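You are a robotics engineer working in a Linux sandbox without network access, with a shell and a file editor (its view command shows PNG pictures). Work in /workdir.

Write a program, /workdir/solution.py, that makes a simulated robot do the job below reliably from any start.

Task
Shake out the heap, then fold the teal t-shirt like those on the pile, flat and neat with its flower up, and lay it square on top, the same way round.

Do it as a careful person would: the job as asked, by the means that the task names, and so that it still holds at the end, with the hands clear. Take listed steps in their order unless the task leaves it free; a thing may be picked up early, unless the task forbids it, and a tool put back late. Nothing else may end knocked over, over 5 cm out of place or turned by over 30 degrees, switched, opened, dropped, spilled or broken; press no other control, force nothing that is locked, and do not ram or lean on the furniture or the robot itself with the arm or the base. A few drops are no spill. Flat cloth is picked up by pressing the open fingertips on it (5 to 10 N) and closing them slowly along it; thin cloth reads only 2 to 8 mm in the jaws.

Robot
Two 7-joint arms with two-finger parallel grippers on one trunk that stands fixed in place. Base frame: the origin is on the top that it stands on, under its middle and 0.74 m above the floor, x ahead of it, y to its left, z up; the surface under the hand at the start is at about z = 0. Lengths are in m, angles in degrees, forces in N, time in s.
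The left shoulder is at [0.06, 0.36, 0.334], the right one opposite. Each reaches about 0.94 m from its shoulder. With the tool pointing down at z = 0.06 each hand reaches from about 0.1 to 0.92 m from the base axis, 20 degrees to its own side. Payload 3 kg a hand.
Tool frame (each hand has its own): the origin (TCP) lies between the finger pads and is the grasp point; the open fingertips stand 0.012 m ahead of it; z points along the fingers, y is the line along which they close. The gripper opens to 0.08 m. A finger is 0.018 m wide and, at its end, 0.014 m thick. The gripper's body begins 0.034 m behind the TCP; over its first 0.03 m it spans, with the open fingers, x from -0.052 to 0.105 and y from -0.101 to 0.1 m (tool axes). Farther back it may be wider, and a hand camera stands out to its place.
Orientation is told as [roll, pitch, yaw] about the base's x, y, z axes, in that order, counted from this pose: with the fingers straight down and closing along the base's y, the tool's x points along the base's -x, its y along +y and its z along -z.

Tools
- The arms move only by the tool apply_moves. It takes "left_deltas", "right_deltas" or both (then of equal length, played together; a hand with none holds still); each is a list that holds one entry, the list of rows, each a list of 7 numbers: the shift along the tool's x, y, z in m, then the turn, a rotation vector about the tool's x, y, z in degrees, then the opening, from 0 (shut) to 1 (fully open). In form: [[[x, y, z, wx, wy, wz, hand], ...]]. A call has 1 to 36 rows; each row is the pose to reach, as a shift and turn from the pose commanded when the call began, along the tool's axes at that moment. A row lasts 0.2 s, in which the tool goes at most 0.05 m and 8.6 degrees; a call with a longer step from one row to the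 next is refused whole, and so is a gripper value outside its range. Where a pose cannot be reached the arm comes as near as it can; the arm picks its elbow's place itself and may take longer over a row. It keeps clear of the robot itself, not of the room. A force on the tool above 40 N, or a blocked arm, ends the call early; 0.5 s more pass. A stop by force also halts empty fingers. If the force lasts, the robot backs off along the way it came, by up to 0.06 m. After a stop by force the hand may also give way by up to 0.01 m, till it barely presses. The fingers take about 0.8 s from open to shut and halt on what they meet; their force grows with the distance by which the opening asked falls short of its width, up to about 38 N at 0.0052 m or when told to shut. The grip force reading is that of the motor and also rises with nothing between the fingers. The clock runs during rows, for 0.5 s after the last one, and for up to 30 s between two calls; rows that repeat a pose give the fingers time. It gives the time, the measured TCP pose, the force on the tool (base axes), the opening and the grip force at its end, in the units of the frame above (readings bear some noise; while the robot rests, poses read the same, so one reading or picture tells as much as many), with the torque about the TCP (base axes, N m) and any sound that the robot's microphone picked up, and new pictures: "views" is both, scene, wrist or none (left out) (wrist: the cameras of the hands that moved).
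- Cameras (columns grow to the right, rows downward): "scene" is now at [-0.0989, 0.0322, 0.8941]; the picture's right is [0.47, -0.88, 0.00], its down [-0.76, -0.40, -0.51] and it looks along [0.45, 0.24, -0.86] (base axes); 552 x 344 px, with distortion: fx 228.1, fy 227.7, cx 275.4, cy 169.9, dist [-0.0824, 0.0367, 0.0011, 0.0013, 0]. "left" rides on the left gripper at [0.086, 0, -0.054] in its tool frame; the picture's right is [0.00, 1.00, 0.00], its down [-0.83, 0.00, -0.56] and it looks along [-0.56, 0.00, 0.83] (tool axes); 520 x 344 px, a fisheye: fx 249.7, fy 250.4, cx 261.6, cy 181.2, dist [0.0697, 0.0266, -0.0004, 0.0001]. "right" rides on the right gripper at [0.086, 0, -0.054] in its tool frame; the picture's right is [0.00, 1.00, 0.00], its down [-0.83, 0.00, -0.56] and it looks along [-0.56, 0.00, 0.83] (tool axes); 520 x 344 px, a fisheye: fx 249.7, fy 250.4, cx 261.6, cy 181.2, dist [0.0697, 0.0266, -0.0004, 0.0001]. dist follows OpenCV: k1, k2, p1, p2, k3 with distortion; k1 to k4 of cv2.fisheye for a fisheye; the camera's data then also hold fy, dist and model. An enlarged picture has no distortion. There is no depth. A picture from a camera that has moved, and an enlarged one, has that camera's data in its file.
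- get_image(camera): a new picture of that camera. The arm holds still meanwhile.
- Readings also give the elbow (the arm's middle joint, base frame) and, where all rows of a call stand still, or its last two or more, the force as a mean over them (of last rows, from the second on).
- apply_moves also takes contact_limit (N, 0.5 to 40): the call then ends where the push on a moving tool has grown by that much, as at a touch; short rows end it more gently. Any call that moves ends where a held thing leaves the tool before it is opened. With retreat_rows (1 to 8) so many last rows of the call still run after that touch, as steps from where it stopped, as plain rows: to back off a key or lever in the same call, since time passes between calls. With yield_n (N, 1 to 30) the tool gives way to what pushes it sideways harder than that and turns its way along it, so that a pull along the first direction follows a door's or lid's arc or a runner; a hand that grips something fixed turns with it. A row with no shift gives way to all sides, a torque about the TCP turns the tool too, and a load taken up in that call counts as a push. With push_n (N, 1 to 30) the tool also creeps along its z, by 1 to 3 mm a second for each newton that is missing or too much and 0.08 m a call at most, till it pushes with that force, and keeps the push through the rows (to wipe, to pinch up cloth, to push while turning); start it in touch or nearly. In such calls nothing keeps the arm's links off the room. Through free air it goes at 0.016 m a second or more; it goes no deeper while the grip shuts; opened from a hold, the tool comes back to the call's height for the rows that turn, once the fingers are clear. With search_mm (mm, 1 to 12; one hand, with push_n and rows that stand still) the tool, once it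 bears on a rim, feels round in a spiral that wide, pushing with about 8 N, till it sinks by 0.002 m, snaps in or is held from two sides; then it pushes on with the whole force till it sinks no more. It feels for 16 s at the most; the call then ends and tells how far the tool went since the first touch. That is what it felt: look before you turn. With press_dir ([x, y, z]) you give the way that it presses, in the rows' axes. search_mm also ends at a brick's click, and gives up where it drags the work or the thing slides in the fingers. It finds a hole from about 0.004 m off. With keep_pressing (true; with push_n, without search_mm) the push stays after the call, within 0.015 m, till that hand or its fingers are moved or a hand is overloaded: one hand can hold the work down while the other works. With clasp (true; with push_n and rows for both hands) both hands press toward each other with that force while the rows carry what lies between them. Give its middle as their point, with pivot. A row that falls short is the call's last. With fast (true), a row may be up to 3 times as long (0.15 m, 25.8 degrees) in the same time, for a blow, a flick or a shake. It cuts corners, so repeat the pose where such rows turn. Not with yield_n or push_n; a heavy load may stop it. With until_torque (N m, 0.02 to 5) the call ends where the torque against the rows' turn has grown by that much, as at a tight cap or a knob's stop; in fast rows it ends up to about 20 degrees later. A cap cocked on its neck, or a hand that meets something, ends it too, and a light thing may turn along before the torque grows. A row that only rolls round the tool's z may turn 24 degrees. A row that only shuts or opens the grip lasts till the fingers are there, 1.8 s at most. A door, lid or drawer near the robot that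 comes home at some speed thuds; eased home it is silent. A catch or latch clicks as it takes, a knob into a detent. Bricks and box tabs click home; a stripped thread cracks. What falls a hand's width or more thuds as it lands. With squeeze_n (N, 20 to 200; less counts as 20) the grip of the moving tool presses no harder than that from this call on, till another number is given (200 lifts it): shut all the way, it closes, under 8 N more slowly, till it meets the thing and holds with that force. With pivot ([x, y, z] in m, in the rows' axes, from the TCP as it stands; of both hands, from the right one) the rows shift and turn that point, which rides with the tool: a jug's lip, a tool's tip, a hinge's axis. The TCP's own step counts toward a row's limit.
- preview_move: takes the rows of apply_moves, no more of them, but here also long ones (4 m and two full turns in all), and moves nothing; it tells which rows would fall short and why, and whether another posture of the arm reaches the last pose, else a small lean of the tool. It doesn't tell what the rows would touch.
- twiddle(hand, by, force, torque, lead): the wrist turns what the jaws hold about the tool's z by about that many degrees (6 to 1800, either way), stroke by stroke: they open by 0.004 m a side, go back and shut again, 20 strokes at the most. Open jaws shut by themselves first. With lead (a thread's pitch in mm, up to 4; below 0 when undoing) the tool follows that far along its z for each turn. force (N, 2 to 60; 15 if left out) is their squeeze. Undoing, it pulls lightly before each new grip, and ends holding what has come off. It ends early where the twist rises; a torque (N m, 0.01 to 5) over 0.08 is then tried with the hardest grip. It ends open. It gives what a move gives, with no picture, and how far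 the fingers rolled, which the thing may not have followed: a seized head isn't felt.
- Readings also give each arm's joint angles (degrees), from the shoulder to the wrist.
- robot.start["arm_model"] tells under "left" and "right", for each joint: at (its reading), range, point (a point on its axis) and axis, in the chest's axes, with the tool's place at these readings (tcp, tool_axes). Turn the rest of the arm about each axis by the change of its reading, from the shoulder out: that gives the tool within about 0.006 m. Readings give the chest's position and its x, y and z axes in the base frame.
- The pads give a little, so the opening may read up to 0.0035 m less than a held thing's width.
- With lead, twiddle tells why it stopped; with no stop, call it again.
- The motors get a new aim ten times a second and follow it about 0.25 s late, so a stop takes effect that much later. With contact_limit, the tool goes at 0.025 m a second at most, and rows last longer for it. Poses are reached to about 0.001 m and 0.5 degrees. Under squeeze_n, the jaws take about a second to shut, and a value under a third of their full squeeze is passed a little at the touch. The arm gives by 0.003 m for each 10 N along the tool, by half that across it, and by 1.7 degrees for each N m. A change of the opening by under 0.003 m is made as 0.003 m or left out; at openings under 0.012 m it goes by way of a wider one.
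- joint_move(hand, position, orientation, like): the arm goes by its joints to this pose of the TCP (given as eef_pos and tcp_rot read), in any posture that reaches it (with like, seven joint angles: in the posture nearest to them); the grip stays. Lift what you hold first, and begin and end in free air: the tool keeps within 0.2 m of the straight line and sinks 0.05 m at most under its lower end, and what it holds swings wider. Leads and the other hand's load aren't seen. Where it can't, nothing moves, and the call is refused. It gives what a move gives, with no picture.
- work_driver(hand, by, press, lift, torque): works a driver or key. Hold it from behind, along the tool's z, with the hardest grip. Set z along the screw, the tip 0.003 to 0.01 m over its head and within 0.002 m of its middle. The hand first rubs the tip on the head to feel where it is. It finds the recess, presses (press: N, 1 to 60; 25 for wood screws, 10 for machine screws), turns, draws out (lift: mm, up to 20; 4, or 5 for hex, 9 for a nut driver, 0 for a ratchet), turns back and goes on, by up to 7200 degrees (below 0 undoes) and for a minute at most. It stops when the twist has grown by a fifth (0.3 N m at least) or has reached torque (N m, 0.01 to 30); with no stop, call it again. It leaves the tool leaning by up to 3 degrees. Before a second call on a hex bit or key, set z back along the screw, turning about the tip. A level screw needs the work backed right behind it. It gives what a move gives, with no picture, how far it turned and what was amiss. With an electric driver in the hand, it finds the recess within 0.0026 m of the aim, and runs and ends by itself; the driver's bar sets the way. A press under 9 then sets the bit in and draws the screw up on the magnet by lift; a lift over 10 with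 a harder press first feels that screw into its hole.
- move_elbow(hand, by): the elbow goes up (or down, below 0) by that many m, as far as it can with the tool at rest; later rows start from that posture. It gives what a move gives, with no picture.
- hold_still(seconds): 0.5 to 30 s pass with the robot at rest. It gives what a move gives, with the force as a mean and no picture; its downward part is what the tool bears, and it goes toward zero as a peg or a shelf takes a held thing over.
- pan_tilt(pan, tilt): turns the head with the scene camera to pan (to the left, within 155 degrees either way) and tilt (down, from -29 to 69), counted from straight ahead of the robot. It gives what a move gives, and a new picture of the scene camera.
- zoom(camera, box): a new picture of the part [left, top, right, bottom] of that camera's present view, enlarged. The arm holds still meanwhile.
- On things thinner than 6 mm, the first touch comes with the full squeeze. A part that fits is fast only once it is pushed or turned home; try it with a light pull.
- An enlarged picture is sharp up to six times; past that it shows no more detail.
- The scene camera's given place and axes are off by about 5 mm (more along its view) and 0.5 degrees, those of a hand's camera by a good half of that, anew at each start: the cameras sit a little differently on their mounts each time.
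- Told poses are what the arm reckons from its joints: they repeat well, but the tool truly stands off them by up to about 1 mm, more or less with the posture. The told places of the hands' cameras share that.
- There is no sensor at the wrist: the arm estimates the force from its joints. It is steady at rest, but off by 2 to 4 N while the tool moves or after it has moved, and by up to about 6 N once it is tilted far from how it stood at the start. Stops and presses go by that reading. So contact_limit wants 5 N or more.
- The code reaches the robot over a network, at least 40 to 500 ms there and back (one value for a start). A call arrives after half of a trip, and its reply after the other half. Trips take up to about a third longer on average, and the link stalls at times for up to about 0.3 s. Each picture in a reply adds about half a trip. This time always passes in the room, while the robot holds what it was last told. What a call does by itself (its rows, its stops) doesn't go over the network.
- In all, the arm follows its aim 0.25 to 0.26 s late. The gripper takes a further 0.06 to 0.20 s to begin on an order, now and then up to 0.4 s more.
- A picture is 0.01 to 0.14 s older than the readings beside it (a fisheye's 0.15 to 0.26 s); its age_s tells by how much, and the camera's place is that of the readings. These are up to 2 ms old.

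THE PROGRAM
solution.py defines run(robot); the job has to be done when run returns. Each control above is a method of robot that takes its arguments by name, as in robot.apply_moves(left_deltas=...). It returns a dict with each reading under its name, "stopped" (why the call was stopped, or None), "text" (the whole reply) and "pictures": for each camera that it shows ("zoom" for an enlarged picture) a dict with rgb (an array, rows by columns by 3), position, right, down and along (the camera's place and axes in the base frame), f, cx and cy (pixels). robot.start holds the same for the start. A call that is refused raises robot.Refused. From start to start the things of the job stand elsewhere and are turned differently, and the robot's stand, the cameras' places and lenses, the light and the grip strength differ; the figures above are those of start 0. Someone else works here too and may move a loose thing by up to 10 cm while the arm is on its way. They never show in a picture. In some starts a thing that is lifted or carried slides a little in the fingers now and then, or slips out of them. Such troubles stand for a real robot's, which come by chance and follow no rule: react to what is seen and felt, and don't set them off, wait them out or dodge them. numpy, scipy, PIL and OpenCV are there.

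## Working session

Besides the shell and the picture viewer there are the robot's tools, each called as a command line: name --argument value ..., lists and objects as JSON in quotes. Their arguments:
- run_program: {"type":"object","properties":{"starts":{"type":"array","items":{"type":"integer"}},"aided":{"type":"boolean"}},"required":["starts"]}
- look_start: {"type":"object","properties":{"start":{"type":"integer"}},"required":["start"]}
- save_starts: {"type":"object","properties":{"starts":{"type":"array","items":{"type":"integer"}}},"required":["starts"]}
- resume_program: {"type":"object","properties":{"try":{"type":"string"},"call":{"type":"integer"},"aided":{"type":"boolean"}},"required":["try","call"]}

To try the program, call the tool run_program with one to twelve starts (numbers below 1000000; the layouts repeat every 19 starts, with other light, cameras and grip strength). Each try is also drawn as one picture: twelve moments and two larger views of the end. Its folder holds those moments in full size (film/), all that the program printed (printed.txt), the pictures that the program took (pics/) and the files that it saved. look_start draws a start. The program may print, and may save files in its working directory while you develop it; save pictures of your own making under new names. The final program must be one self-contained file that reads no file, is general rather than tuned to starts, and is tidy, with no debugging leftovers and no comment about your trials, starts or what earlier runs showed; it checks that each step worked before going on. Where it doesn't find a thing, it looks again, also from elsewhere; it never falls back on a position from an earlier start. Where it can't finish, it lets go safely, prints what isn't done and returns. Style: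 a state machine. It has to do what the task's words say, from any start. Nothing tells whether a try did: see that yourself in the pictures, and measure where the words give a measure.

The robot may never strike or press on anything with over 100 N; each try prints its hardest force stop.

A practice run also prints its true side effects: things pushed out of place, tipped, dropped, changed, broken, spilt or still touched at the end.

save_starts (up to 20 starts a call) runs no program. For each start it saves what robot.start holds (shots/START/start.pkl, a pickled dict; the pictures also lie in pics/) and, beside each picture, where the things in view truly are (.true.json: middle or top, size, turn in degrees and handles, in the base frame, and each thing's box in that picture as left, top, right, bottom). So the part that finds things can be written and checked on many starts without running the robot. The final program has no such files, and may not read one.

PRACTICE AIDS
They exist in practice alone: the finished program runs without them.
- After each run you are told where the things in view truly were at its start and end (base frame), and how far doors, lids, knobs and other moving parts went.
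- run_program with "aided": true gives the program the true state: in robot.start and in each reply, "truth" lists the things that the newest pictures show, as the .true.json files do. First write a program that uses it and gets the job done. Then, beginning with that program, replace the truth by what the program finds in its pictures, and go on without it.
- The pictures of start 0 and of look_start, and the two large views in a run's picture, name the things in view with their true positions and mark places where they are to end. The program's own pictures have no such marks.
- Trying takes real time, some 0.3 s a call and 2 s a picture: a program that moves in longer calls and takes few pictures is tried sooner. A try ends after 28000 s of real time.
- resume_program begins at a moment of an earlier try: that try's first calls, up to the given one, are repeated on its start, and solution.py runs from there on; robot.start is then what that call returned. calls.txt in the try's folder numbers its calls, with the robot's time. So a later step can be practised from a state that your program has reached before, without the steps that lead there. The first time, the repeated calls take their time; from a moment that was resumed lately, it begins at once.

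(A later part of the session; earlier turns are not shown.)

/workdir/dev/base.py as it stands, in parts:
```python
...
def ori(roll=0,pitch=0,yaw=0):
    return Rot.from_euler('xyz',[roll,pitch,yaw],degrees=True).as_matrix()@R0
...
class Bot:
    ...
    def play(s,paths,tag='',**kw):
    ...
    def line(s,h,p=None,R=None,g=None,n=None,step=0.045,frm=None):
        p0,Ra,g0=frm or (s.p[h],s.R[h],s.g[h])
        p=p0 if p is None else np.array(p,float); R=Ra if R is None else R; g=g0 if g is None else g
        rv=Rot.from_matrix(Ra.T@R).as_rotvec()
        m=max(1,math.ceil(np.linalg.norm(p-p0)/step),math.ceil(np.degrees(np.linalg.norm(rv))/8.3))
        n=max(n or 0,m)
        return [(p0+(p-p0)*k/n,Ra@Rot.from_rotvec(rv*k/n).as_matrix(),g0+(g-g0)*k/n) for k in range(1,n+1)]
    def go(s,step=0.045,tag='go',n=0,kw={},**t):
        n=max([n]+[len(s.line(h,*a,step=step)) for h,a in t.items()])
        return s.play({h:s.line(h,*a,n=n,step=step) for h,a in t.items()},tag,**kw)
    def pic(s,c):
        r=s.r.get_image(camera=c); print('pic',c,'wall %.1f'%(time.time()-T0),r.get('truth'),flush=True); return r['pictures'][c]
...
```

```bash
cd /workdir; ls -R runs/003_start6; cat runs/003_start6/printed.txt | cut -c1-400; cat runs/003_start6/calls.txt
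```

```text
runs/003_start6:
calls.txt
film
film.png
pics
printed.txt
solution.py

runs/003_start6/film:
00_0s.png
01_5s.png
02_5s.png
03_10s.png
04_10s.png
05_16s.png
06_16s.png
07_20s.png
08_20s.png
09_21s.png
10_21s.png
11_22s.png

runs/003_start6/pics:
000_left.json
000_left.png
000_right.json
000_right.png
000_scene.json
000_scene.png
002_scene.json
002_scene.png
005_left.json
005_left.png
006_zoom.json
006_zoom.png
015_scene.json
015_scene.png
016_scene.json
016_scene.png
017_left.json
017_left.png
018_right.json
018_right.png
['Refused', '__class__', '__delattr__', '__dict__', '__dir__', '__doc__', '__eq__', '__firstlineno__', '__format__', '__ge__', '__getattr__', '__getattribute__', '__getstate__', '__gt__', '__hash__', '__init__', '__init_subclass__', '__le__', '__lt__', '__module__', '__ne__', '__new__', '__reduce__', '__reduce_ex__', '__repr__', '__setattr__', '__sizeof__', '__static_attributes__', '__str__', '__s
go t 3.5 wall 2.8 stop stopped in row 11 (left hand): the arm was blocked; the commanded pose is now the measured one ('l', [0.3879, 0.3159, 0.4053], [-0.2, -0.1, -0.1], [-0.5, -0.7, 0.5], 0.08) ('r', [0.4479, -0.3167, 0.4084], [-0.1, -0.4, -0.1], [0.2, 1.2, -1.6], 0.08)
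t: 3.5
left_eef_pos: [0.3879, 0.3159, 0.4053]
left_tcp_rot: [-0.2, -0.1, -0.1]
left_contact_force: [-0.5, -0.7, 0.5]
left_torque: [0.14, 0.25, 0.04]
left_gripper_width: 0.08
left_finger_force: 0.0
left_joint angles: [17.4, -42.4, -7.8, 145.8, -5.2, 76.3, 12.8]
left_elbow: [-0.0831, 0.416, 0.6222]
right_eef_pos: [0.4479, -0.3167, 0.4084]
right_tcp_rot: [-0.1, -0.4, -0.1]
right_contact_force: [0.2, 1.2, -1.6]
right_torque: [-0.21, -0.18, -0.01]
right_gripper_width: 0.08
right_finger_force: 0.1
right_joint angles: [2.7, -30.7, 3.1, 137.6, 1.6, 72.7, 5.0]
right_elbow: [-0.0309, -0.3601, 0.6481]
left joints allow a turn about the tool's z of: [280.0, -170.0]
right joints allow a turn about the tool's z of: [170.0, -270.0]
the left forearm leant on something, up to 59 N
chest position: [-0.0002, 0.0, 0.3339]
chest axes: [[1.0, 0.0, 0.0], [0.0, 1.0, 0.0], [0.0, 0.0, 1.0]]
head pan, tilt: [-28.6, 61.2]
hardest press of base, trunk or arm so far: 53 N
stops so far: 1
stopped in row 11 (left hand): the arm was blocked; the commanded pose is now the measured one
t: 3.5
left_eef_pos: [0.3879, 0.3159, 0.4053]
left_tcp_rot: [-0.2, -0.1, -0.1]
left_contact_force: [-0.5, -0.7, 0.5]
left_torque: [0.14, 0.25, 0.04]
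left_gripper_width: 0.08
left_finger_force: 0.0
left_joint angles: [17.4, -42.4, -7.8, 145.8, -5.2, 76.3, 12.8]
left_elbow: [-0.0831, 0.416, 0.6222]
right_eef_pos: [0.4479, -0.3167, 0.4084]
right_tcp_rot: [-0.1, -0.4, -0.1]
right_contact_force: [0.2, 1.2, -1.6]
right_torque: [-0.21, -0.18, -0.01]
right_gripper_width: 0.08
right_finger_force: 0.1
right_joint angles: [2.7, -30.7, 3.1, 137.6, 1.6, 72.7, 5.0]
right_elbow: [-0.0309, -0.3601, 0.6481]
left joints allow a turn about the tool's z of: [280.0, -170.0]
right joints allow a turn about the tool's z of: [170.0, -270.0]
the left forearm leant on something, up to 59 N
chest position: [-0.0002, 0.0, 0.3339]
chest axes: [[1.0, 0.0, 0.0], [0.0, 1.0, 0.0], [0.0, 0.0, 1.0]]
head pan, tilt: [-28.6, 61.2]
hardest press of base, trunk or arm so far: 53 N
stops so far: 1
stopped in row 11 (left hand): the arm was blocked; the commanded pose is now the measured one
t: 5.0
left_eef_pos: [0.3879, 0.3158, 0.4053]
left_tcp_rot: [-0.2, -0.1, -0.1]
left_contact_force: [-0.6, -0.5, 0.5]
left_torque: [0.13, 0.25, 0.02]
left_gripper_width: 0.08
left_finger_force: 0.1
left_joint angles: [17.5, -42.4, -7.8, 145.8, -5.2, 76.3, 12.8]
left_elbow: [-0.083, 0.4171, 0.622]
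right_eef_pos: [0.4479, -0.3168, 0.4084]
right_tcp_rot: [-0.1, -0.4, -0.1]
right_contact_force: [0.3, 1.2, -1.6]
right_torque: [-0.22, -0.15, 0.0]
right_gripper_width: 0.08
right_finger_force: 0.1
right_joint angles: [2.7, -30.7, 3.1, 137.6, 1.6, 72.7, 5.0]
right_elbow: [-0.0309, -0.3601, 0.6481]
chest position: [-0.0002, 0.0, 0.3339]
chest axes: [[1.0, 0.0, 0.0], [0.0, 1.0, 0.0], [0.0, 0.0, 1.0]]
head pan, tilt: [0.0, 59.9]
hardest press of base, trunk or arm so far: 53 N
stops so far: 1
dict_keys(['stopped', 'text', 't', 'left_eef_pos', 'left_tcp_rot', 'left_contact_force', 'left_torque', 'left_gripper_width', 'left_finger_force', 'left_joint angles', 'left_elbow', 'right_eef_pos', 'right_tcp_rot', 'right_contact_force', 'right_torque', 'right_gripper_width', 'right_finger_force', 'right_joint angles', 'right_elbow', 'chest position', 'chest axes', 'head pan, tilt', 'hardest pres
go t 6.7 wall 6.0 stop None ('l', [0.4497, 0.2502, 0.3496], [-0.1, 34.2, -0.1], [-1.2, 0.7, -0.1], 0.08) ('r', [0.4479, -0.3168, 0.4084], [-0.1, -0.4, 0.0], [0.2, 1.4, -0.6], 0.08)
go t 8.1 wall 7.2 stop None ('l', [0.3193, 0.2206, 0.2696], [-0.1, 34.1, -0.1], [-0.6, -0.5, -0.7], 0.08) ('r', [0.4479, -0.3166, 0.4084], [0.0, -0.4, 0.0], [0.4, 2.3, -1.4], 0.08)
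pic left wall 8.8 [{'name': 'teal t-shirt', 'centre': [0.212, -0.191, 0.032], 'corners': [[0.111, -0.14, 0.004], [0.26, -0.308, 0.008], [0.31, -0.235, 0.002], [0.141, -0.091, 0.004]], 'top_z': 0.111, 'own_corners': [[0.133, -0.195, 0.001], [0.205, -0.186, 0.001], [0.261, -0.289, 0.001], [0.157, -0.114, 0.001]], 'lies_open': 0.2, 'neck': [0.296, -0.213, 0.005]}, {'name': 'folded teal t-shirt', 'cen
2.10 times; it has an f, cx and cy of its own
{'position': array([-0.0915, -0.    ,  0.8936]), 'right': array([-5.e-04, -1.e+00,  0.e+00]), 'down': array([-8.654e-01,  4.000e-04, -5.011e-01]), 'along': array([ 5.011e-01, -2.000e-04, -8.654e-01]), 'f': 489.7, 'cx': 277.5, 'cy': 151.5, 'age_s': 0.044}
go t 10.4 wall 12.3 stop None ('l', [0.3996, 0.4494, 0.4495], [-0.1, 0.2, -0.1], [-1.6, -7.3, -2.1], 0.08) ('r', [0.2999, -0.19, 0.2999], [-0.3, -0.1, 0.3], [2.5, -0.3, -0.7], 0.08)
go t 12.4 wall 14.9 stop None ('l', [0.3995, 0.4495, 0.4497], [0.0, 0.2, -0.2], [-1.2, -8.0, -2.4], 0.08) ('r', [0.2386, -0.1913, 0.1952], [0.1, 0.0, 0.3], [1.2, 1.3, -0.1], 0.08)
go t 13.3 wall 15.7 stop None ('l', [0.3994, 0.4495, 0.4497], [0.0, 0.2, -0.2], [-1.0, -7.5, -2.4], 0.08) ('r', [0.2386, -0.1892, 0.1875], [-0.4, 0.6, 0.2], [2.3, -0.3, 1.3], 0.08)
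go t 15.9 wall 18.0 stop None ('l', [0.3994, 0.4495, 0.4497], [0.0, 0.2, -0.2], [-1.2, -7.9, -2.3], 0.08) ('r', [0.2387, -0.1893, 0.1873], [-0.4, 0.6, 0.2], [2.3, -0.4, 1.3], 0.0)
t: 15.9
left_eef_pos: [0.3994, 0.4495, 0.4497]
left_tcp_rot: [0.0, 0.2, -0.2]
left_contact_force: [-1.2, -7.9, -2.3]
left_mean force: [-1.19, -7.87, -2.27]
left_torque: [0.17, 0.0, 0.13]
left_gripper_width: 0.08
left_finger_force: 0.1
left_joint angles: [11.0, -40.4, -19.0, 136.2, -12.3, 83.0, -2.3]
left_elbow: [-0.078, 0.4139, 0.625]
right_eef_pos: [0.2387, -0.1893, 0.1873]
right_tcp_rot: [-0.4, 0.6, 0.2]
right_contact_force: [2.3, -0.4, 1.3]
right_mean force: [2.3, -0.35, 1.34]
right_torque: [-0.03, 0.04, -0.04]
right_gripper_width: 0.0
right_finger_force: 25.9
right_joint angles: [-13.5, -98.5, 75.1, 173.6, 75.7, 100.7, -7.6]
right_elbow: [-0.228, -0.2089, 0.3081]
right joints allow a turn about the tool's z of: [120.0, -200.0]
chest position: [-0.0002, 0.0, 0.3339]
chest axes: [[1.0, 0.0, 0.0], [0.0, 1.0, 0.0001], [0.0, -0.0001, 1.0]]
head pan, tilt: [0.0, 59.9]
hardest press of base, trunk or arm so far: 53 N
stops so far: 1
go t 17.6 wall 20.5 stop None ('l', [0.3995, 0.4496, 0.4499], [0.1, 0.2, -0.2], [-0.8, -7.9, -1.9], 0.08) ('r', [0.2991, -0.1905, 0.3996], [0.2, -0.1, -0.2], [1.7, 1.1, -2.1], 0.0)
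go t 19.9 wall 22.8 stop None ('l', [0.3995, 0.4495, 0.4505], [0.3, 0.1, -0.1], [-1.9, -6.9, -0.5], 0.08) ('r', [0.3986, -0.1018, 0.7004], [-0.1, -0.2, -0.3], [1.2, 0.7, -1.2], 0.0)
pic scene wall 23.8 [{'name': 'teal t-shirt', 'centre': [0.212, -0.191, 0.032], 'corners': [[0.111, -0.14, 0.004], [0.26, -0.308, 0.008], [0.31, -0.235, 0.002], [0.141, -0.091, 0.004]], 'top_z': 0.111, 'own_corners': [[0.133, -0.195, 0.001], [0.205, -0.186, 0.001], [0.261, -0.289, 0.001], [0.157, -0.114, 0.001]], 'lies_open': 0.2, 'neck': [0.296, -0.213, 0.005]}]
pic left wall 26.9 [{'name': 'teal t-shirt', 'centre': [0.212, -0.191, 0.032], 'corners': [[0.111, -0.14, 0.004], [0.26, -0.308, 0.008], [0.31, -0.235, 0.002], [0.141, -0.091, 0.004]], 'top_z': 0.111, 'own_corners': [[0.133, -0.195, 0.001], [0.205, -0.186, 0.001], [0.261, -0.289, 0.001], [0.157, -0.114, 0.001]], 'lies_open': 0.2, 'neck': [0.296, -0.213, 0.005]}]
pic right wall 28.3 [{'name': 'teal t-shirt', 'centre': [0.212, -0.191, 0.032], 'corners': [[0.111, -0.14, 0.004], [0.26, -0.308, 0.008], [0.31, -0.235, 0.002], [0.141, -0.091, 0.004]], 'top_z': 0.111, 'own_corners': [[0.133, -0.195, 0.001], [0.205, -0.186, 0.001], [0.261, -0.289, 0.001], [0.157, -0.114, 0.001]], 'lies_open': 0.2, 'neck': [0.296, -0.213, 0.005]}]
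1 3.5 s apply_moves
2 5.0 s pan_tilt
3 6.7 s apply_moves
4 8.1 s apply_moves
5 8.2 s get_image
6 8.3 s zoom
7 10.4 s apply_moves
8 12.4 s apply_moves
9 13.3 s apply_moves
10 15.9 s apply_moves
11 17.6 s apply_moves
12 19.9 s apply_moves
13 20.0 s get_image
14 21.4 s pan_tilt
15 21.6 s get_image
16 21.8 s get_image
```

View /workdir/runs/003_start6/film.png

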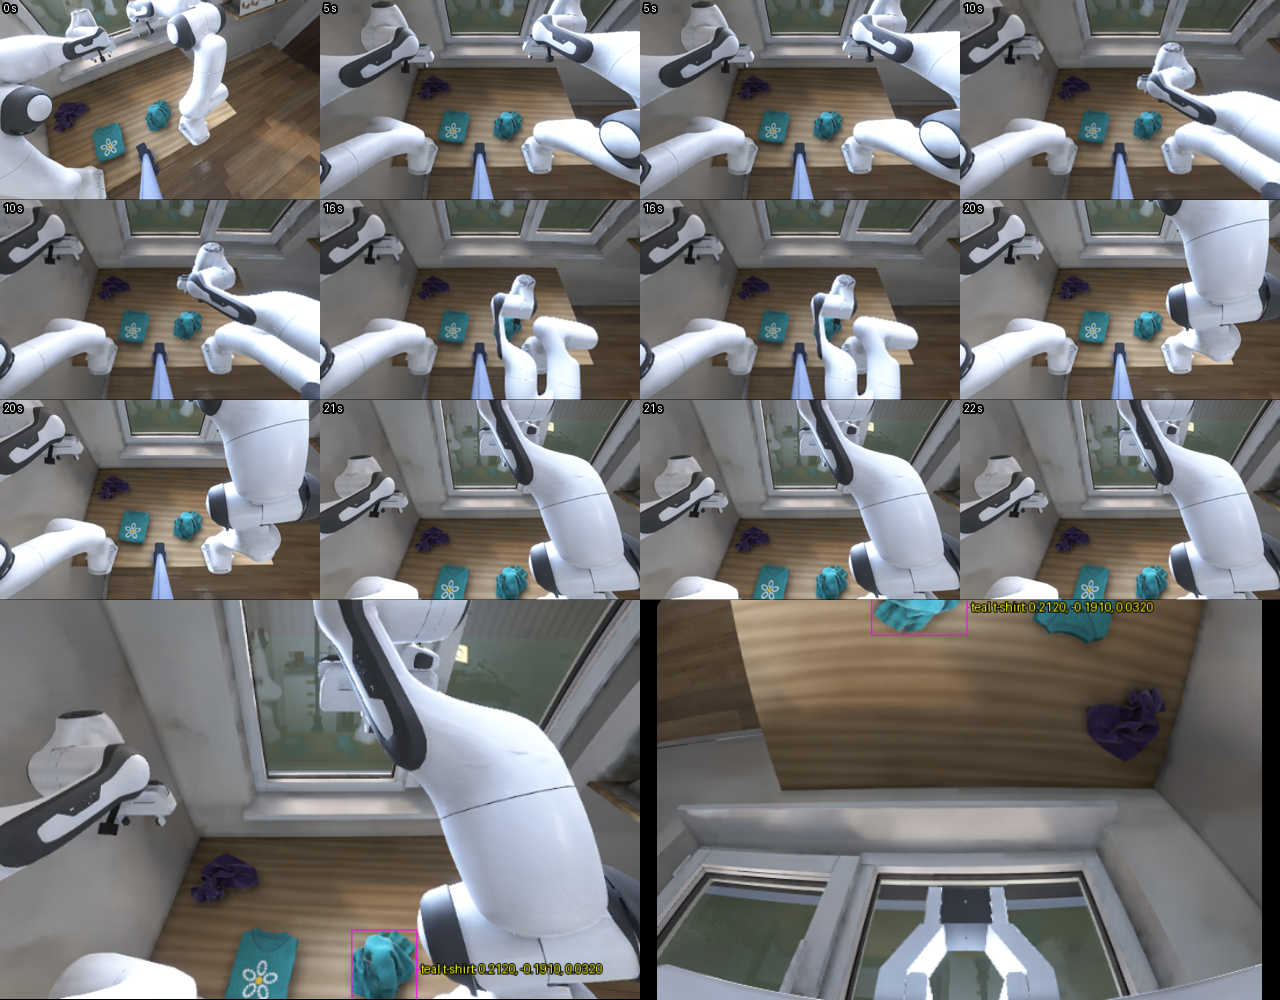

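View /workdir/runs/003_start6/pics/005_left.png

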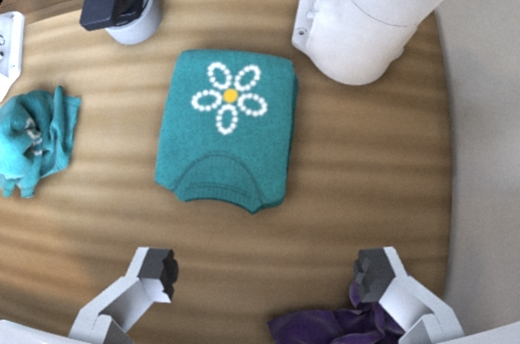

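View /workdir/runs/003_start6/pics/006_zoom.png

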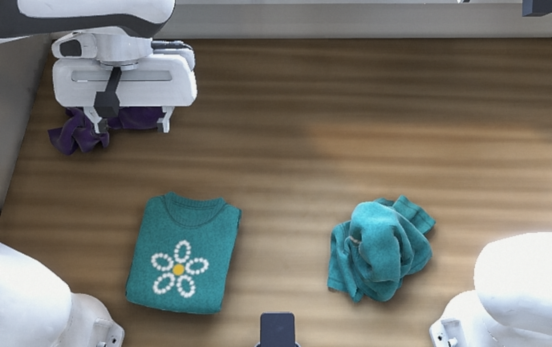

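View /workdir/runs/003_start6/pics/002_scene.png

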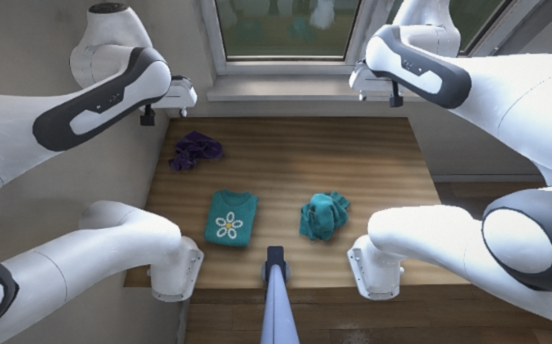

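```bash
cd /workdir; cat > dev/cam.py <<'E'
import numpy as np, cv2, json
def project(pic,P):
    P=np.asarray(P,float); d=P-np.asarray(pic['position'])
    x,y,z=d@np.asarray(pic['right']),d@np.asarray(pic['down']),d@np.asarray(pic['along'])
    k=pic.get('dist'); fx=pic['f']; fy=pic.get('fy',fx)
    if pic.get('model')=='fisheye':
        r=np.hypot(x,y)+1e-12; th=np.arctan2(r,z); t2=th*th
        s=th*(1+t2*(k[0]+t2*(k[1]+t2*(k[2]+t2*k[3]))))/r
        u,v=x*s,y*s
    else:
        z=np.maximum(z,1e-6); u,v=x/z,y/z
        if k is not None:
            r2=np.minimum(u*u+v*v,9); s=1+r2*(k[0]+r2*(k[1]+r2*k[4]))
            u,v=u*s+2*k[2]*u*v+k[3]*(r2+2*u*u),v*s+k[2]*(r2+2*v*v)+2*k[3]*u*v
    return np.stack([fx*u+pic['cx'],fy*v+pic['cy']],-1)
def rays(pic,uv):
    uv=np.asarray(uv,float).reshape(-1,1,2); fx=pic['f']; fy=pic.get('fy',fx)
    K=np.array([[fx,0,pic['cx']],[0,fy,pic['cy']],[0,0,1.]]); k=pic.get('dist')
    if pic.get('model')=='fisheye': n=cv2.fisheye.undistortPoints(uv,K,np.array(k,float))
    else: n=cv2.undistortPoints(uv,K,None if k is None else np.array(k,float))
    n=n.reshape(-1,2)
    d=n[:,:1]*np.asarray(pic['right'])+n[:,1:]*np.asarray(pic['down'])+np.asarray(pic['along'])
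    return d/np.linalg.norm(d,axis=1,keepdims=True)
def ground(pic,uv,z=0):
    d=rays(pic,uv); c=np.asarray(pic['position']); return c+d*((z-c[2])/d[:,2:])
def load(path):
    p=json.load(open(path[:-4]+'.json')); p['rgb']=cv2.imread(path)[:,:,::-1].copy(); return p
def topview(pic,x0,x1,y0,y1,res=0.001,z=0,grid=False):
    xs=np.arange(x1,x0,-res); ys=np.arange(y1,y0,-res)
    X,Y=np.meshgrid(xs,ys,indexing='ij'); uv=project(pic,np.stack([X,Y,X*0+z],-1)).astype(np.float32)
    im=cv2.remap(pic['rgb'],uv[...,0],uv[...,1],cv2.INTER_CUBIC)
    if grid:
        for x in np.arange(np.ceil(x0*10),x1*10)/10:
            r=int(round((x1-x)/res)); o=im.copy(); cv2.line(o,(0,r),(im.shape[1],r),(255,0,0),1); im=cv2.addWeighted(im,.7,o,.3,0); cv2.putText(im,'%.1f'%x,(2,r-2),0,.45,(255,255,0),1)
        for y in np.arange(np.ceil(y0*10),y1*10)/10:
            c=int(round((y1-y)/res)); o=im.copy(); cv2.line(o,(c,0),(c,im.shape[0]),(255,0,0),1); im=cv2.addWeighted(im,.7,o,.3,0); cv2.putText(im,'%.1f'%y,(c+2,12),0,.45,(255,255,0),1)
    return im
E
python3 - <<'E'
import sys; sys.path.insert(0,'dev')
from cam import *
p=load('runs/003_start6/pics/002_scene.png')
print(ground(p,[[169,118],[408,117],[123,287],[470,284],[208,100],[390,100]]))
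a=topview(p,-0.2,0.8,-0.8,0.7,0.00125,grid=True)
cv2.imwrite('pics/t.png',a[:,:,::-1])
p=load('runs/003_start6/pics/005_left.png')
a=topview(p,0.05,0.4,0.0,0.35,0.0005,z=0.042,grid=True)
p=load('runs/003_start6/pics/006_zoom.png')
b=topview(p,0.05,0.4,0.0,0.35,0.0005,z=0.042,grid=True)
cv2.imwrite('pics/t2.png',np.hstack([a,b])[:,:,::-1])
E
grep -o "'name': 'folded[^}]*" runs/003_start6/printed.txt
```

```text
[[ 7.39506507e-01  5.53951207e-01 -1.11022302e-16]
 [ 7.47666832e-01 -6.96185918e-01  0.00000000e+00]
 [-5.30758791e-02  5.40601442e-01  0.00000000e+00]
 [-4.44606636e-02 -6.92939832e-01  1.11022302e-16]
 [ 8.67732364e-01  3.67289365e-01  0.00000000e+00]
 [ 8.72165837e-01 -6.31789810e-01 -1.11022302e-16]]
'name': 'folded teal t-shirt', 'centre': [0.205, 0.169, 0.031], 'size': [0.189, 0.229, 0.021], 'yaw': -98.0, 'tilt': 0, 'foot_top_z': [0.021, 0.042]
'name': 'folded teal t-shirt', 'centre': [0.215, 0.165, 0.01], 'size': [0.189, 0.229, 0.021], 'yaw': -101.0, 'tilt': 0, 'foot_top_z': [-0.002, 0.022]
```

View /workdir/pics/t.png

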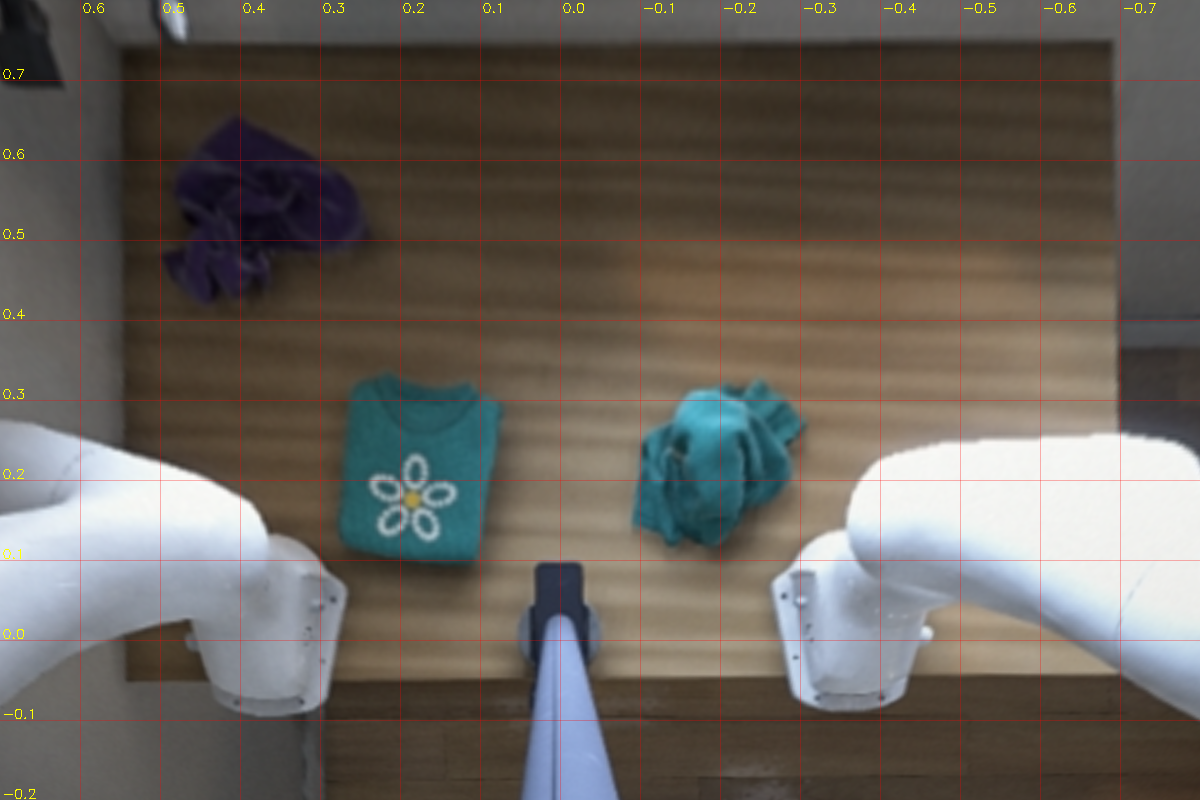

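View /workdir/pics/t2.png

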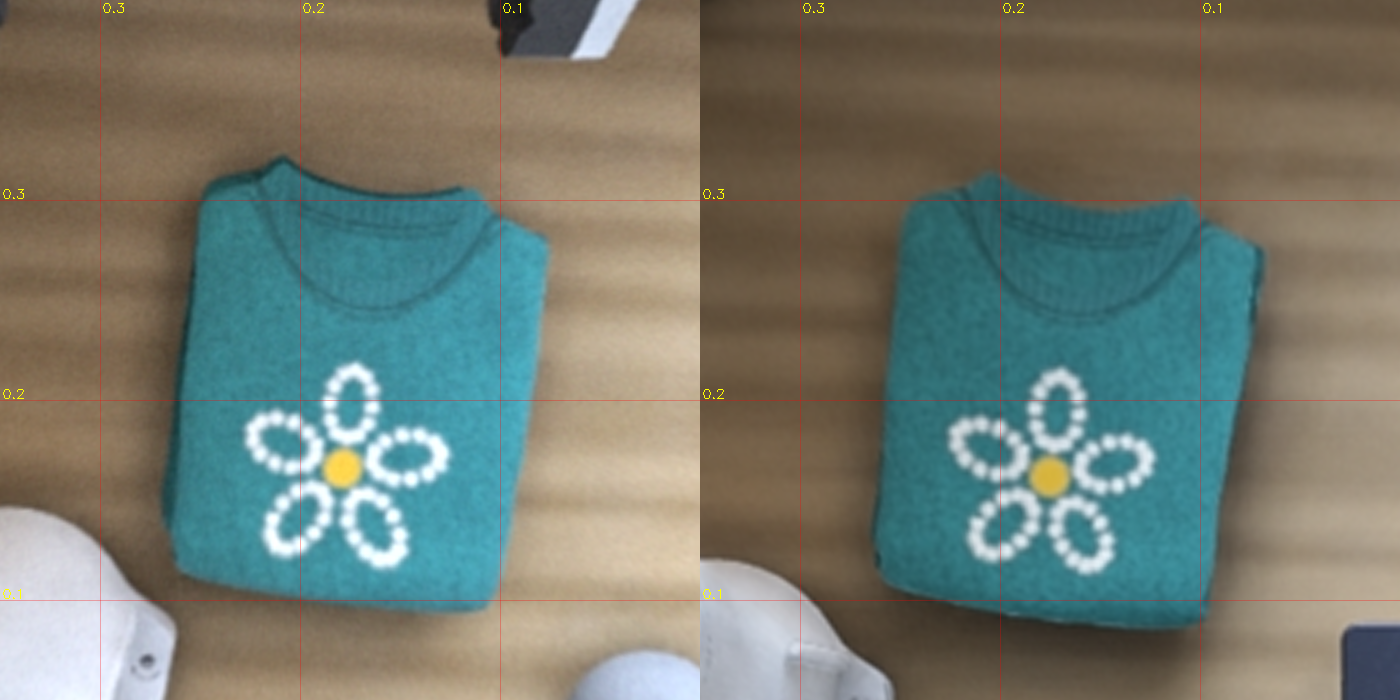

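```bash
cd /workdir; cat > dev/e2.py <<'E'
def run(robot):
    b=Bot(robot)
    b.go(left=([0.45,0.05,0.3],ori(0,0,0)),right=([0.35,-0.6,0.35],ori(0,0,0)))
    r=robot.pan_tilt(pan=-10,tilt=55)
    b.go(left=([0.23,-0.17,0.2],ori(0,0,-45)))
    b.go(left=([0.23,-0.17,0.05],ori(0,0,-45)),step=0.03)
    r=b.go(left=(None,None,0.0),n=5); print(r['text'])
    b.go(left=([0.35,-0.15,0.4],ori(0,0,-45)))
    b.go(left=([0.45,-0.1,0.6],ori(0,0,-45)))
    b.pic('scene')
    b.go(right=([0.3,-0.45,0.3],ori(0,0,0)))
    b.go(right=([0.45,-0.5,0.3],ori(50,0,0)))
    b.pic('right')
    p=b.p['left'].copy(); R=b.R['left']
    path=[]
    for k in range(4):
        path+=[(p+[0,0,-0.12],R,0.),(p,R,0.)]
    b.play({'left':path+[(p,R,0.)]*5},'shake',fast=True)
    b.pic('scene'); b.pic('right')
    r=robot.zoom(camera='scene',box=[150,0,400,200])
E
cat dev/base.py dev/e2.py > solution.py
```

```text
(no output)
```

run_program --starts '[6]' --aided true

```text
start 6: the program ran to its end; ended at 28 s after 15 calls; force stops 0; side effects: tee is still touched; picture: runs/004_start6/film.png
truly, at the start (base frame, m): teal t-shirt middle [0.212, -0.191, 0.032], its own corners (two of the hem, then the upper outer ends) [[0.133, -0.195, 0.001], [0.205, -0.186, 0.001], [0.261, -0.289, 0.001], [0.157, -0.114, 0.001]], the middle of its top edge [0.296, -0.213, 0.005], 20% lying open
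truly, at the end (base frame, m): teal t-shirt middle [0.444, -0.103, 0.511], its own corners (two of the hem, then the upper outer ends) [[0.418, -0.134, 0.41], [0.452, -0.108, 0.475], [0.543, -0.12, 0.466], [0.363, -0.065, 0.344]], the middle of its top edge [0.455, -0.035, 0.43], 14% lying open; window handle middle [0.779, -0.394, 0.587], turned to 0.0 degrees (shut 0.0, open 90.0)
truly, parts that move: window handle turns from 0 (shut) to 90 (open) degrees: 0 at the start, 0 to 0 on the way, 0 at the end
ame': 'window handle', 'centre': [0.779, -0.394, 0.587], 'handles': [[0.771, -0.394, 0.548]], 'moves': 'turns', 'axis': [-1.0, 0.0, 0.0], 'pivot': [0.813, -0.394, 0.628], 'now': 0.0, 'shut_open': [0.0, 90.0]}]
go t 18.7 wall 106.9 stop None ('l', [0.45, -0.1001, 0.6], [0.0, 0.1, -45.0], [-1.2, -0.8, 0.5], 0.008) ('r', [0.3001, -0.4499, 0.3001], [-0.2, 0.0, 0.0], [3.3, -0.6, 0.2], 0.08)
go t 21.5 wall 133.2 stop None ('l', [0.4501, -0.1001, 0.6], [-0.1, 0.1, -45.0], [-0.6, -1.0, 0.3], 0.008) ('r', [0.4492, -0.5004, 0.3002], [50.0, 0.0, -0.2], [3.4, 1.5, 1.0], 0.08)
pic right wall 135.9 [{'name': 'teal t-shirt', 'centre': [0.444, -0.103, 0.512], 'corners': [[0.332, -0.114, 0.42], [0.488, -0.196, 0.503], [0.554, -0.113, 0.476], [0.39, -0.044, 0.38]], 'top_z': 0.636, 'own_corners': [[0.414, -0.133, 0.412], [0.451, -0.107, 0.474], [0.545, -0.121, 0.468], [0.362, -0.062, 0.347]], 'lies_open': 0.15, 'neck': [0.46, -0.037, 0.43]}, {'name': 'window handle', 'centre': [0.779, -0.394, 0.587], 'handles': [[0.771, -0.394, 0.548]], 'moves': 'turns', 'axis': [-1.0, 0.0, 0.0], 'pivot': [0.813, -0.394, 0.628], 'now': 0.0, 'shut_open': [0.0, 90.0]}]
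shake t 27.4 wall 176.8 stop None ('l', [0.4498, -0.0997, 0.6004], [0.0, 0.1, -45.0], [-1.4, -1.7, 0.6], 0.0078) ('r', [0.4492, -0.4999, 0.2999], [50.0, 0.0, -0.2], [1.8, 0.7, -0.9], 0.08)
pic scene wall 179.6 [{'name': 'teal t-shirt', 'centre': [0.444, -0.103, 0.511], 'corners': [[0.341, -0.119, 0.416], [0.489, -0.196, 0.503], [0.553, -0.114, 0.475], [0.407, -0.037, 0.378]], 'top_z': 0.636, 'own_corners': [[0.417, -0.133, 0.41], [0.452, -0.107, 0.475], [0.543, -0.12, 0.466], [0.364, -0.061, 0.344]], 'lies_open': 0.14, 'neck': [0.456, -0.034, 0.431]}, {'name': 'window handle', 'centre': [0.779, -0.394, 0.587], 'handles': [[0.771, -0.394, 0.548]], 'moves': 'turns', 'axis': [-1.0, 0.0, 0.0], 'pivot': [0.813, -0.394, 0.628], 'now': 0.0, 'shut_open': [0.0, 90.0]}]
pic right wall 182.6 [{'name': 'teal t-shirt', 'centre': [0.444, -0.103, 0.511], 'corners': [[0.34, -0.12, 0.417], [0.489, -0.196, 0.503], [0.553, -0.114, 0.475], [0.406, -0.038, 0.378]], 'top_z': 0.636, 'own_corners': [[0.418, -0.134, 0.41], [0.452, -0.108, 0.475], [0.543, -0.12, 0.466], [0.363, -0.062, 0.344]], 'lies_open': 0.14, 'neck': [0.455, -0.035, 0.43]}, {'name': 'window handle', 'centre': [0.779, -0.394, 0.587], 'handles': [[0.771, -0.394, 0.548]], 'moves': 'turns', 'axis': [-1.0, 0.0, 0.0], 'pivot': [0.813, -0.394, 0.628], 'now': 0.0, 'shut_open': [0.0, 90.0]}]
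```

```bash
cd /workdir; cat runs/004_start6/printed.txt | cut -c1-230; ls runs/004_start6/pics
```

```text
go t 2.8 wall 2.7 stop None ('l', [0.4501, 0.0494, 0.2998], [0.0, -0.1, 0.0], [0.9, 0.3, 0.4], 0.08) ('r', [0.3489, -0.5996, 0.3503], [0.0, -0.1, 0.1], [2.1, 1.2, -0.2], 0.08)
go t 6.4 wall 7.6 stop None ('l', [0.2297, -0.1698, 0.2004], [0.1, 0.1, -45.0], [0.2, 0.9, 0.2], 0.08) ('r', [0.3494, -0.5995, 0.3503], [0.0, 0.0, 0.1], [2.6, 1.0, -0.2], 0.08)
go t 8.2 wall 16.1 stop None ('l', [0.23, -0.1699, 0.0496], [-0.1, 0.1, -44.9], [-1.1, 0.1, 1.4], 0.08) ('r', [0.3494, -0.5995, 0.3503], [0.0, 0.0, 0.1], [2.4, 1.0, -0.1], 0.08)
go t 12.7 wall 58.1 stop None ('l', [0.2297, -0.1695, 0.0501], [-0.1, 0.2, -45.0], [-1.0, 0.0, 0.7], 0.008) ('r', [0.3494, -0.5995, 0.3503], [0.0, 0.0, 0.1], [2.4, 1.1, 0.0], 0.08)
t: 12.7
left_eef_pos: [0.2297, -0.1695, 0.0501]
left_tcp_rot: [-0.1, 0.2, -45.0]
left_contact_force: [-1.0, 0.0, 0.7]
left_mean force: [-1.16, -0.1, 0.98]
left_torque: [-0.11, -0.05, 0.0]
left_gripper_width: 0.008
left_finger_force: 31.3
left_joint angles: [57.8, 30.5, 13.2, 124.4, -14.6, 26.6, 37.3]
left_elbow: [0.1669, 0.1558, 0.5648]
right_eef_pos: [0.3494, -0.5995, 0.3503]
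right_tcp_rot: [0.0, 0.0, 0.1]
right_contact_force: [2.4, 1.1, 0.0]
right_mean force: [2.4, 1.04, -0.1]
right_torque: [-0.13, 0.03, 0.02]
right_gripper_width: 0.08
right_finger_force: 0.1
right_joint angles: [-18.9, -33.2, -18.6, 146.5, -11.1, 65.7, -30.1]
right_elbow: [-0.0512, -0.35, 0.6412]
left joints allow a turn about the tool's z of: [280.0, -120.0]
chest position: [-0.0002, 0.0, 0.3339]
chest axes: [[1.0, 0.0, 0.0], [0.0, 1.0, 0.0], [0.0, 0.0, 1.0]]
head pan, tilt: [-10.1, 55.0]
go t 15.1 wall 78.0 stop None ('l', [0.3498, -0.1493, 0.4003], [0.0, 0.2, -45.0], [0.1, -1.0, 0.3], 0.008) ('r', [0.3496, -0.5995, 0.35], [0.0, 0.0, 0.1], [2.3, 1.0, 0.1], 0.08)
go t 17.0 wall 91.8 stop None ('l', [0.4496, -0.0996, 0.6003], [-0.1, 0.1, -45.0], [-0.8, -1.1, 0.3], 0.008) ('r', [0.3496, -0.5995, 0.35], [-0.1, 0.0, 0.1], [2.2, 1.2, 0.1], 0.08)
pic scene wall 93.6 [{'name': 'teal t-shirt', 'centre': [0.445, -0.101, 0.512], 'corners': [[0.34, -0.104, 0.415], [0.485, -0.197, 0.503], [0.554, -0.127, 0.475], [0.4, -0.032, 0.381]], 'top_z': 0.636, 'own_corners': [[0.411, -0.1
go t 18.7 wall 106.9 stop None ('l', [0.45, -0.1001, 0.6], [0.0, 0.1, -45.0], [-1.2, -0.8, 0.5], 0.008) ('r', [0.3001, -0.4499, 0.3001], [-0.2, 0.0, 0.0], [3.3, -0.6, 0.2], 0.08)
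go t 21.5 wall 133.2 stop None ('l', [0.4501, -0.1001, 0.6], [-0.1, 0.1, -45.0], [-0.6, -1.0, 0.3], 0.008) ('r', [0.4492, -0.5004, 0.3002], [50.0, 0.0, -0.2], [3.4, 1.5, 1.0], 0.08)
pic right wall 135.9 [{'name': 'teal t-shirt', 'centre': [0.444, -0.103, 0.512], 'corners': [[0.332, -0.114, 0.42], [0.488, -0.196, 0.503], [0.554, -0.113, 0.476], [0.39, -0.044, 0.38]], 'top_z': 0.636, 'own_corners': [[0.414, -0.
shake t 27.4 wall 176.8 stop None ('l', [0.4498, -0.0997, 0.6004], [0.0, 0.1, -45.0], [-1.4, -1.7, 0.6], 0.0078) ('r', [0.4492, -0.4999, 0.2999], [50.0, 0.0, -0.2], [1.8, 0.7, -0.9], 0.08)
pic scene wall 179.6 [{'name': 'teal t-shirt', 'centre': [0.444, -0.103, 0.511], 'corners': [[0.341, -0.119, 0.416], [0.489, -0.196, 0.503], [0.553, -0.114, 0.475], [0.407, -0.037, 0.378]], 'top_z': 0.636, 'own_corners': [[0.417, 
pic right wall 182.6 [{'name': 'teal t-shirt', 'centre': [0.444, -0.103, 0.511], 'corners': [[0.34, -0.12, 0.417], [0.489, -0.196, 0.503], [0.553, -0.114, 0.475], [0.406, -0.038, 0.378]], 'top_z': 0.636, 'own_corners': [[0.418, -0
000_left.json
000_left.png
000_right.json
000_right.png
000_scene.json
000_scene.png
002_scene.json
002_scene.png
009_scene.json
009_scene.png
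012_right.json
012_right.png
015_scene.json
015_scene.png
016_right.json
016_right.png
017_zoom.json
017_zoom.png
```

View /workdir/runs/004_start6/film.png

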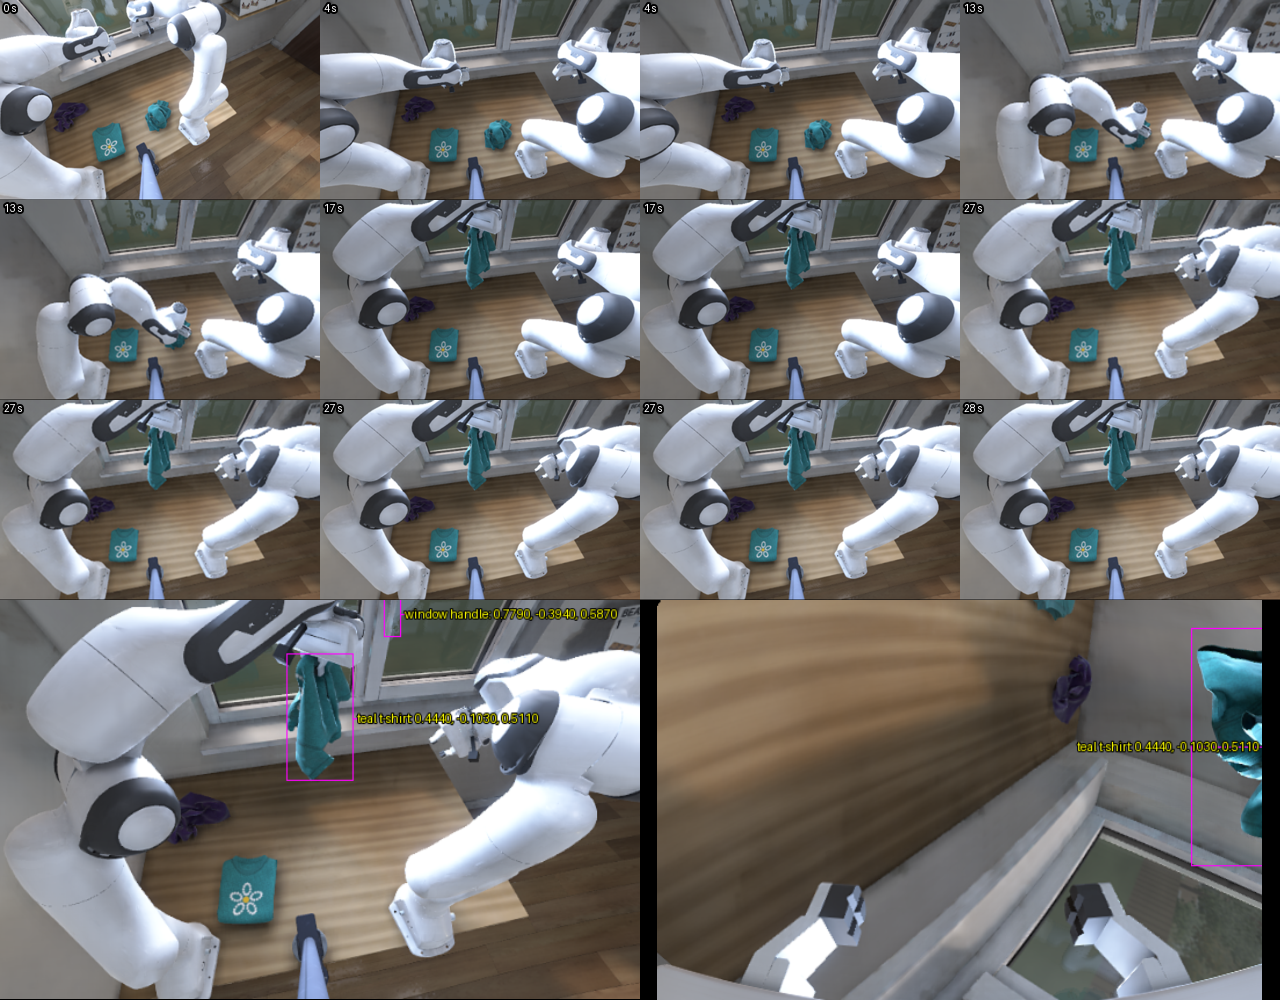

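View /workdir/runs/004_start6/pics/017_zoom.png

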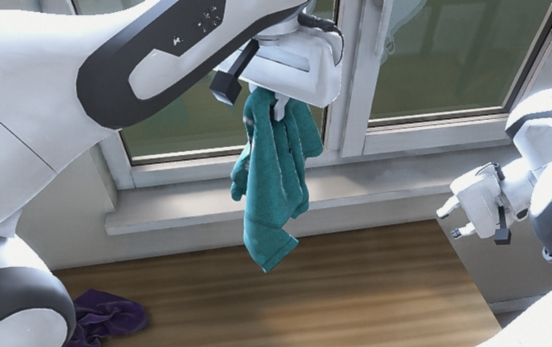

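```bash
cd /workdir; cat runs/004_start6/calls.txt; python3 -c "
import mujoco; print(mujoco.__version__)"; python3 - <<'E'
import cv2,numpy as np
ims=[cv2.imread(f'runs/004_start6/pics/{n}.png') for n in ['012_right','016_right']]
print([i.shape for i in ims])
E
ps aux | head -20; lscpu | head -20
```

```text
1 2.8 s apply_moves
2 4.1 s pan_tilt
3 6.4 s apply_moves
4 8.2 s apply_moves
5 12.7 s apply_moves
6 15.1 s apply_moves
7 17.0 s apply_moves
8 17.1 s get_image
9 18.7 s apply_moves
10 21.5 s apply_moves
11 21.6 s get_image
12 27.4 s apply_moves
13 27.5 s get_image
14 27.7 s get_image
15 27.8 s zoom
3.10.0
[(344, 520, 3), (344, 520, 3)]
USER       PID %CPU %MEM    VSZ   RSS TTY      STAT START   TIME COMMAND
root         1  0.2  0.3  66904 14640 ?        S<Ll 17:19   0:05 /process_api --firecracker-init --addr 0.0.0.0:2024 --max-ws-buffer-size 32768 --block-local-connections --log-vsock-port 5002 --control-vsock-port 5001 --listen-vsock-port 2024 --tcp-readiness-only --auth-required
root         2  0.0  0.0      0     0 ?        S    17:19   0:00 [kthreadd]
root         3  0.0  0.0      0     0 ?        S    17:19   0:00 [pool_workqueue_release]
root         4  0.0  0.0      0     0 ?        I<   17:19   0:00 [kworker/R-rcu_gp]
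root         5  0.0  0.0      0     0 ?        I<   17:19   0:00 [kworker/R-sync_wq]
root         6  0.0  0.0      0     0 ?        I<   17:19   0:00 [kworker/R-kvfree_rcu_reclaim]
root         7  0.0  0.0      0     0 ?        I<   17:19   0:00 [kworker/R-slub_flushwq]
root         8  0.0  0.0      0     0 ?        I<   17:19   0:00 [kworker/R-netns]
root        10  0.0  0.0      0     0 ?        I<   17:19   0:00 [kworker/0:0H-events_highpri]
root        13  0.0  0.0      0     0 ?        I<   17:19   0:00 [kworker/R-mm_percpu_wq]
root        14  0.0  0.0      0     0 ?        S    17:19   0:00 [ksoftirqd/0]
root        15  0.0  0.0      0     0 ?        R    17:19   0:00 [rcu_preempt]
root        16  0.0  0.0      0     0 ?        S    17:19   0:00 [rcu_exp_par_gp_kthread_worker/0]
root        17  0.0  0.0      0     0 ?        S    17:19   0:00 [rcu_exp_gp_kthread_worker]
root        18  0.0  0.0      0     0 ?        S    17:19   0:00 [migration/0]
root        19  0.0  0.0      0     0 ?        I<   17:19   0:00 [kworker/R-vmap_drain]
root        20  0.0  0.0      0     0 ?        I<   17:19   0:00 [kworker/R-vmap_drain_helpers]
root        21  0.0  0.0      0     0 ?        S    17:19   0:00 [cpuhp/0]
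root        22  0.0  0.0      0     0 ?        S    17:19   0:00 [cpuhp/1]bash: lscpu: command not found
```

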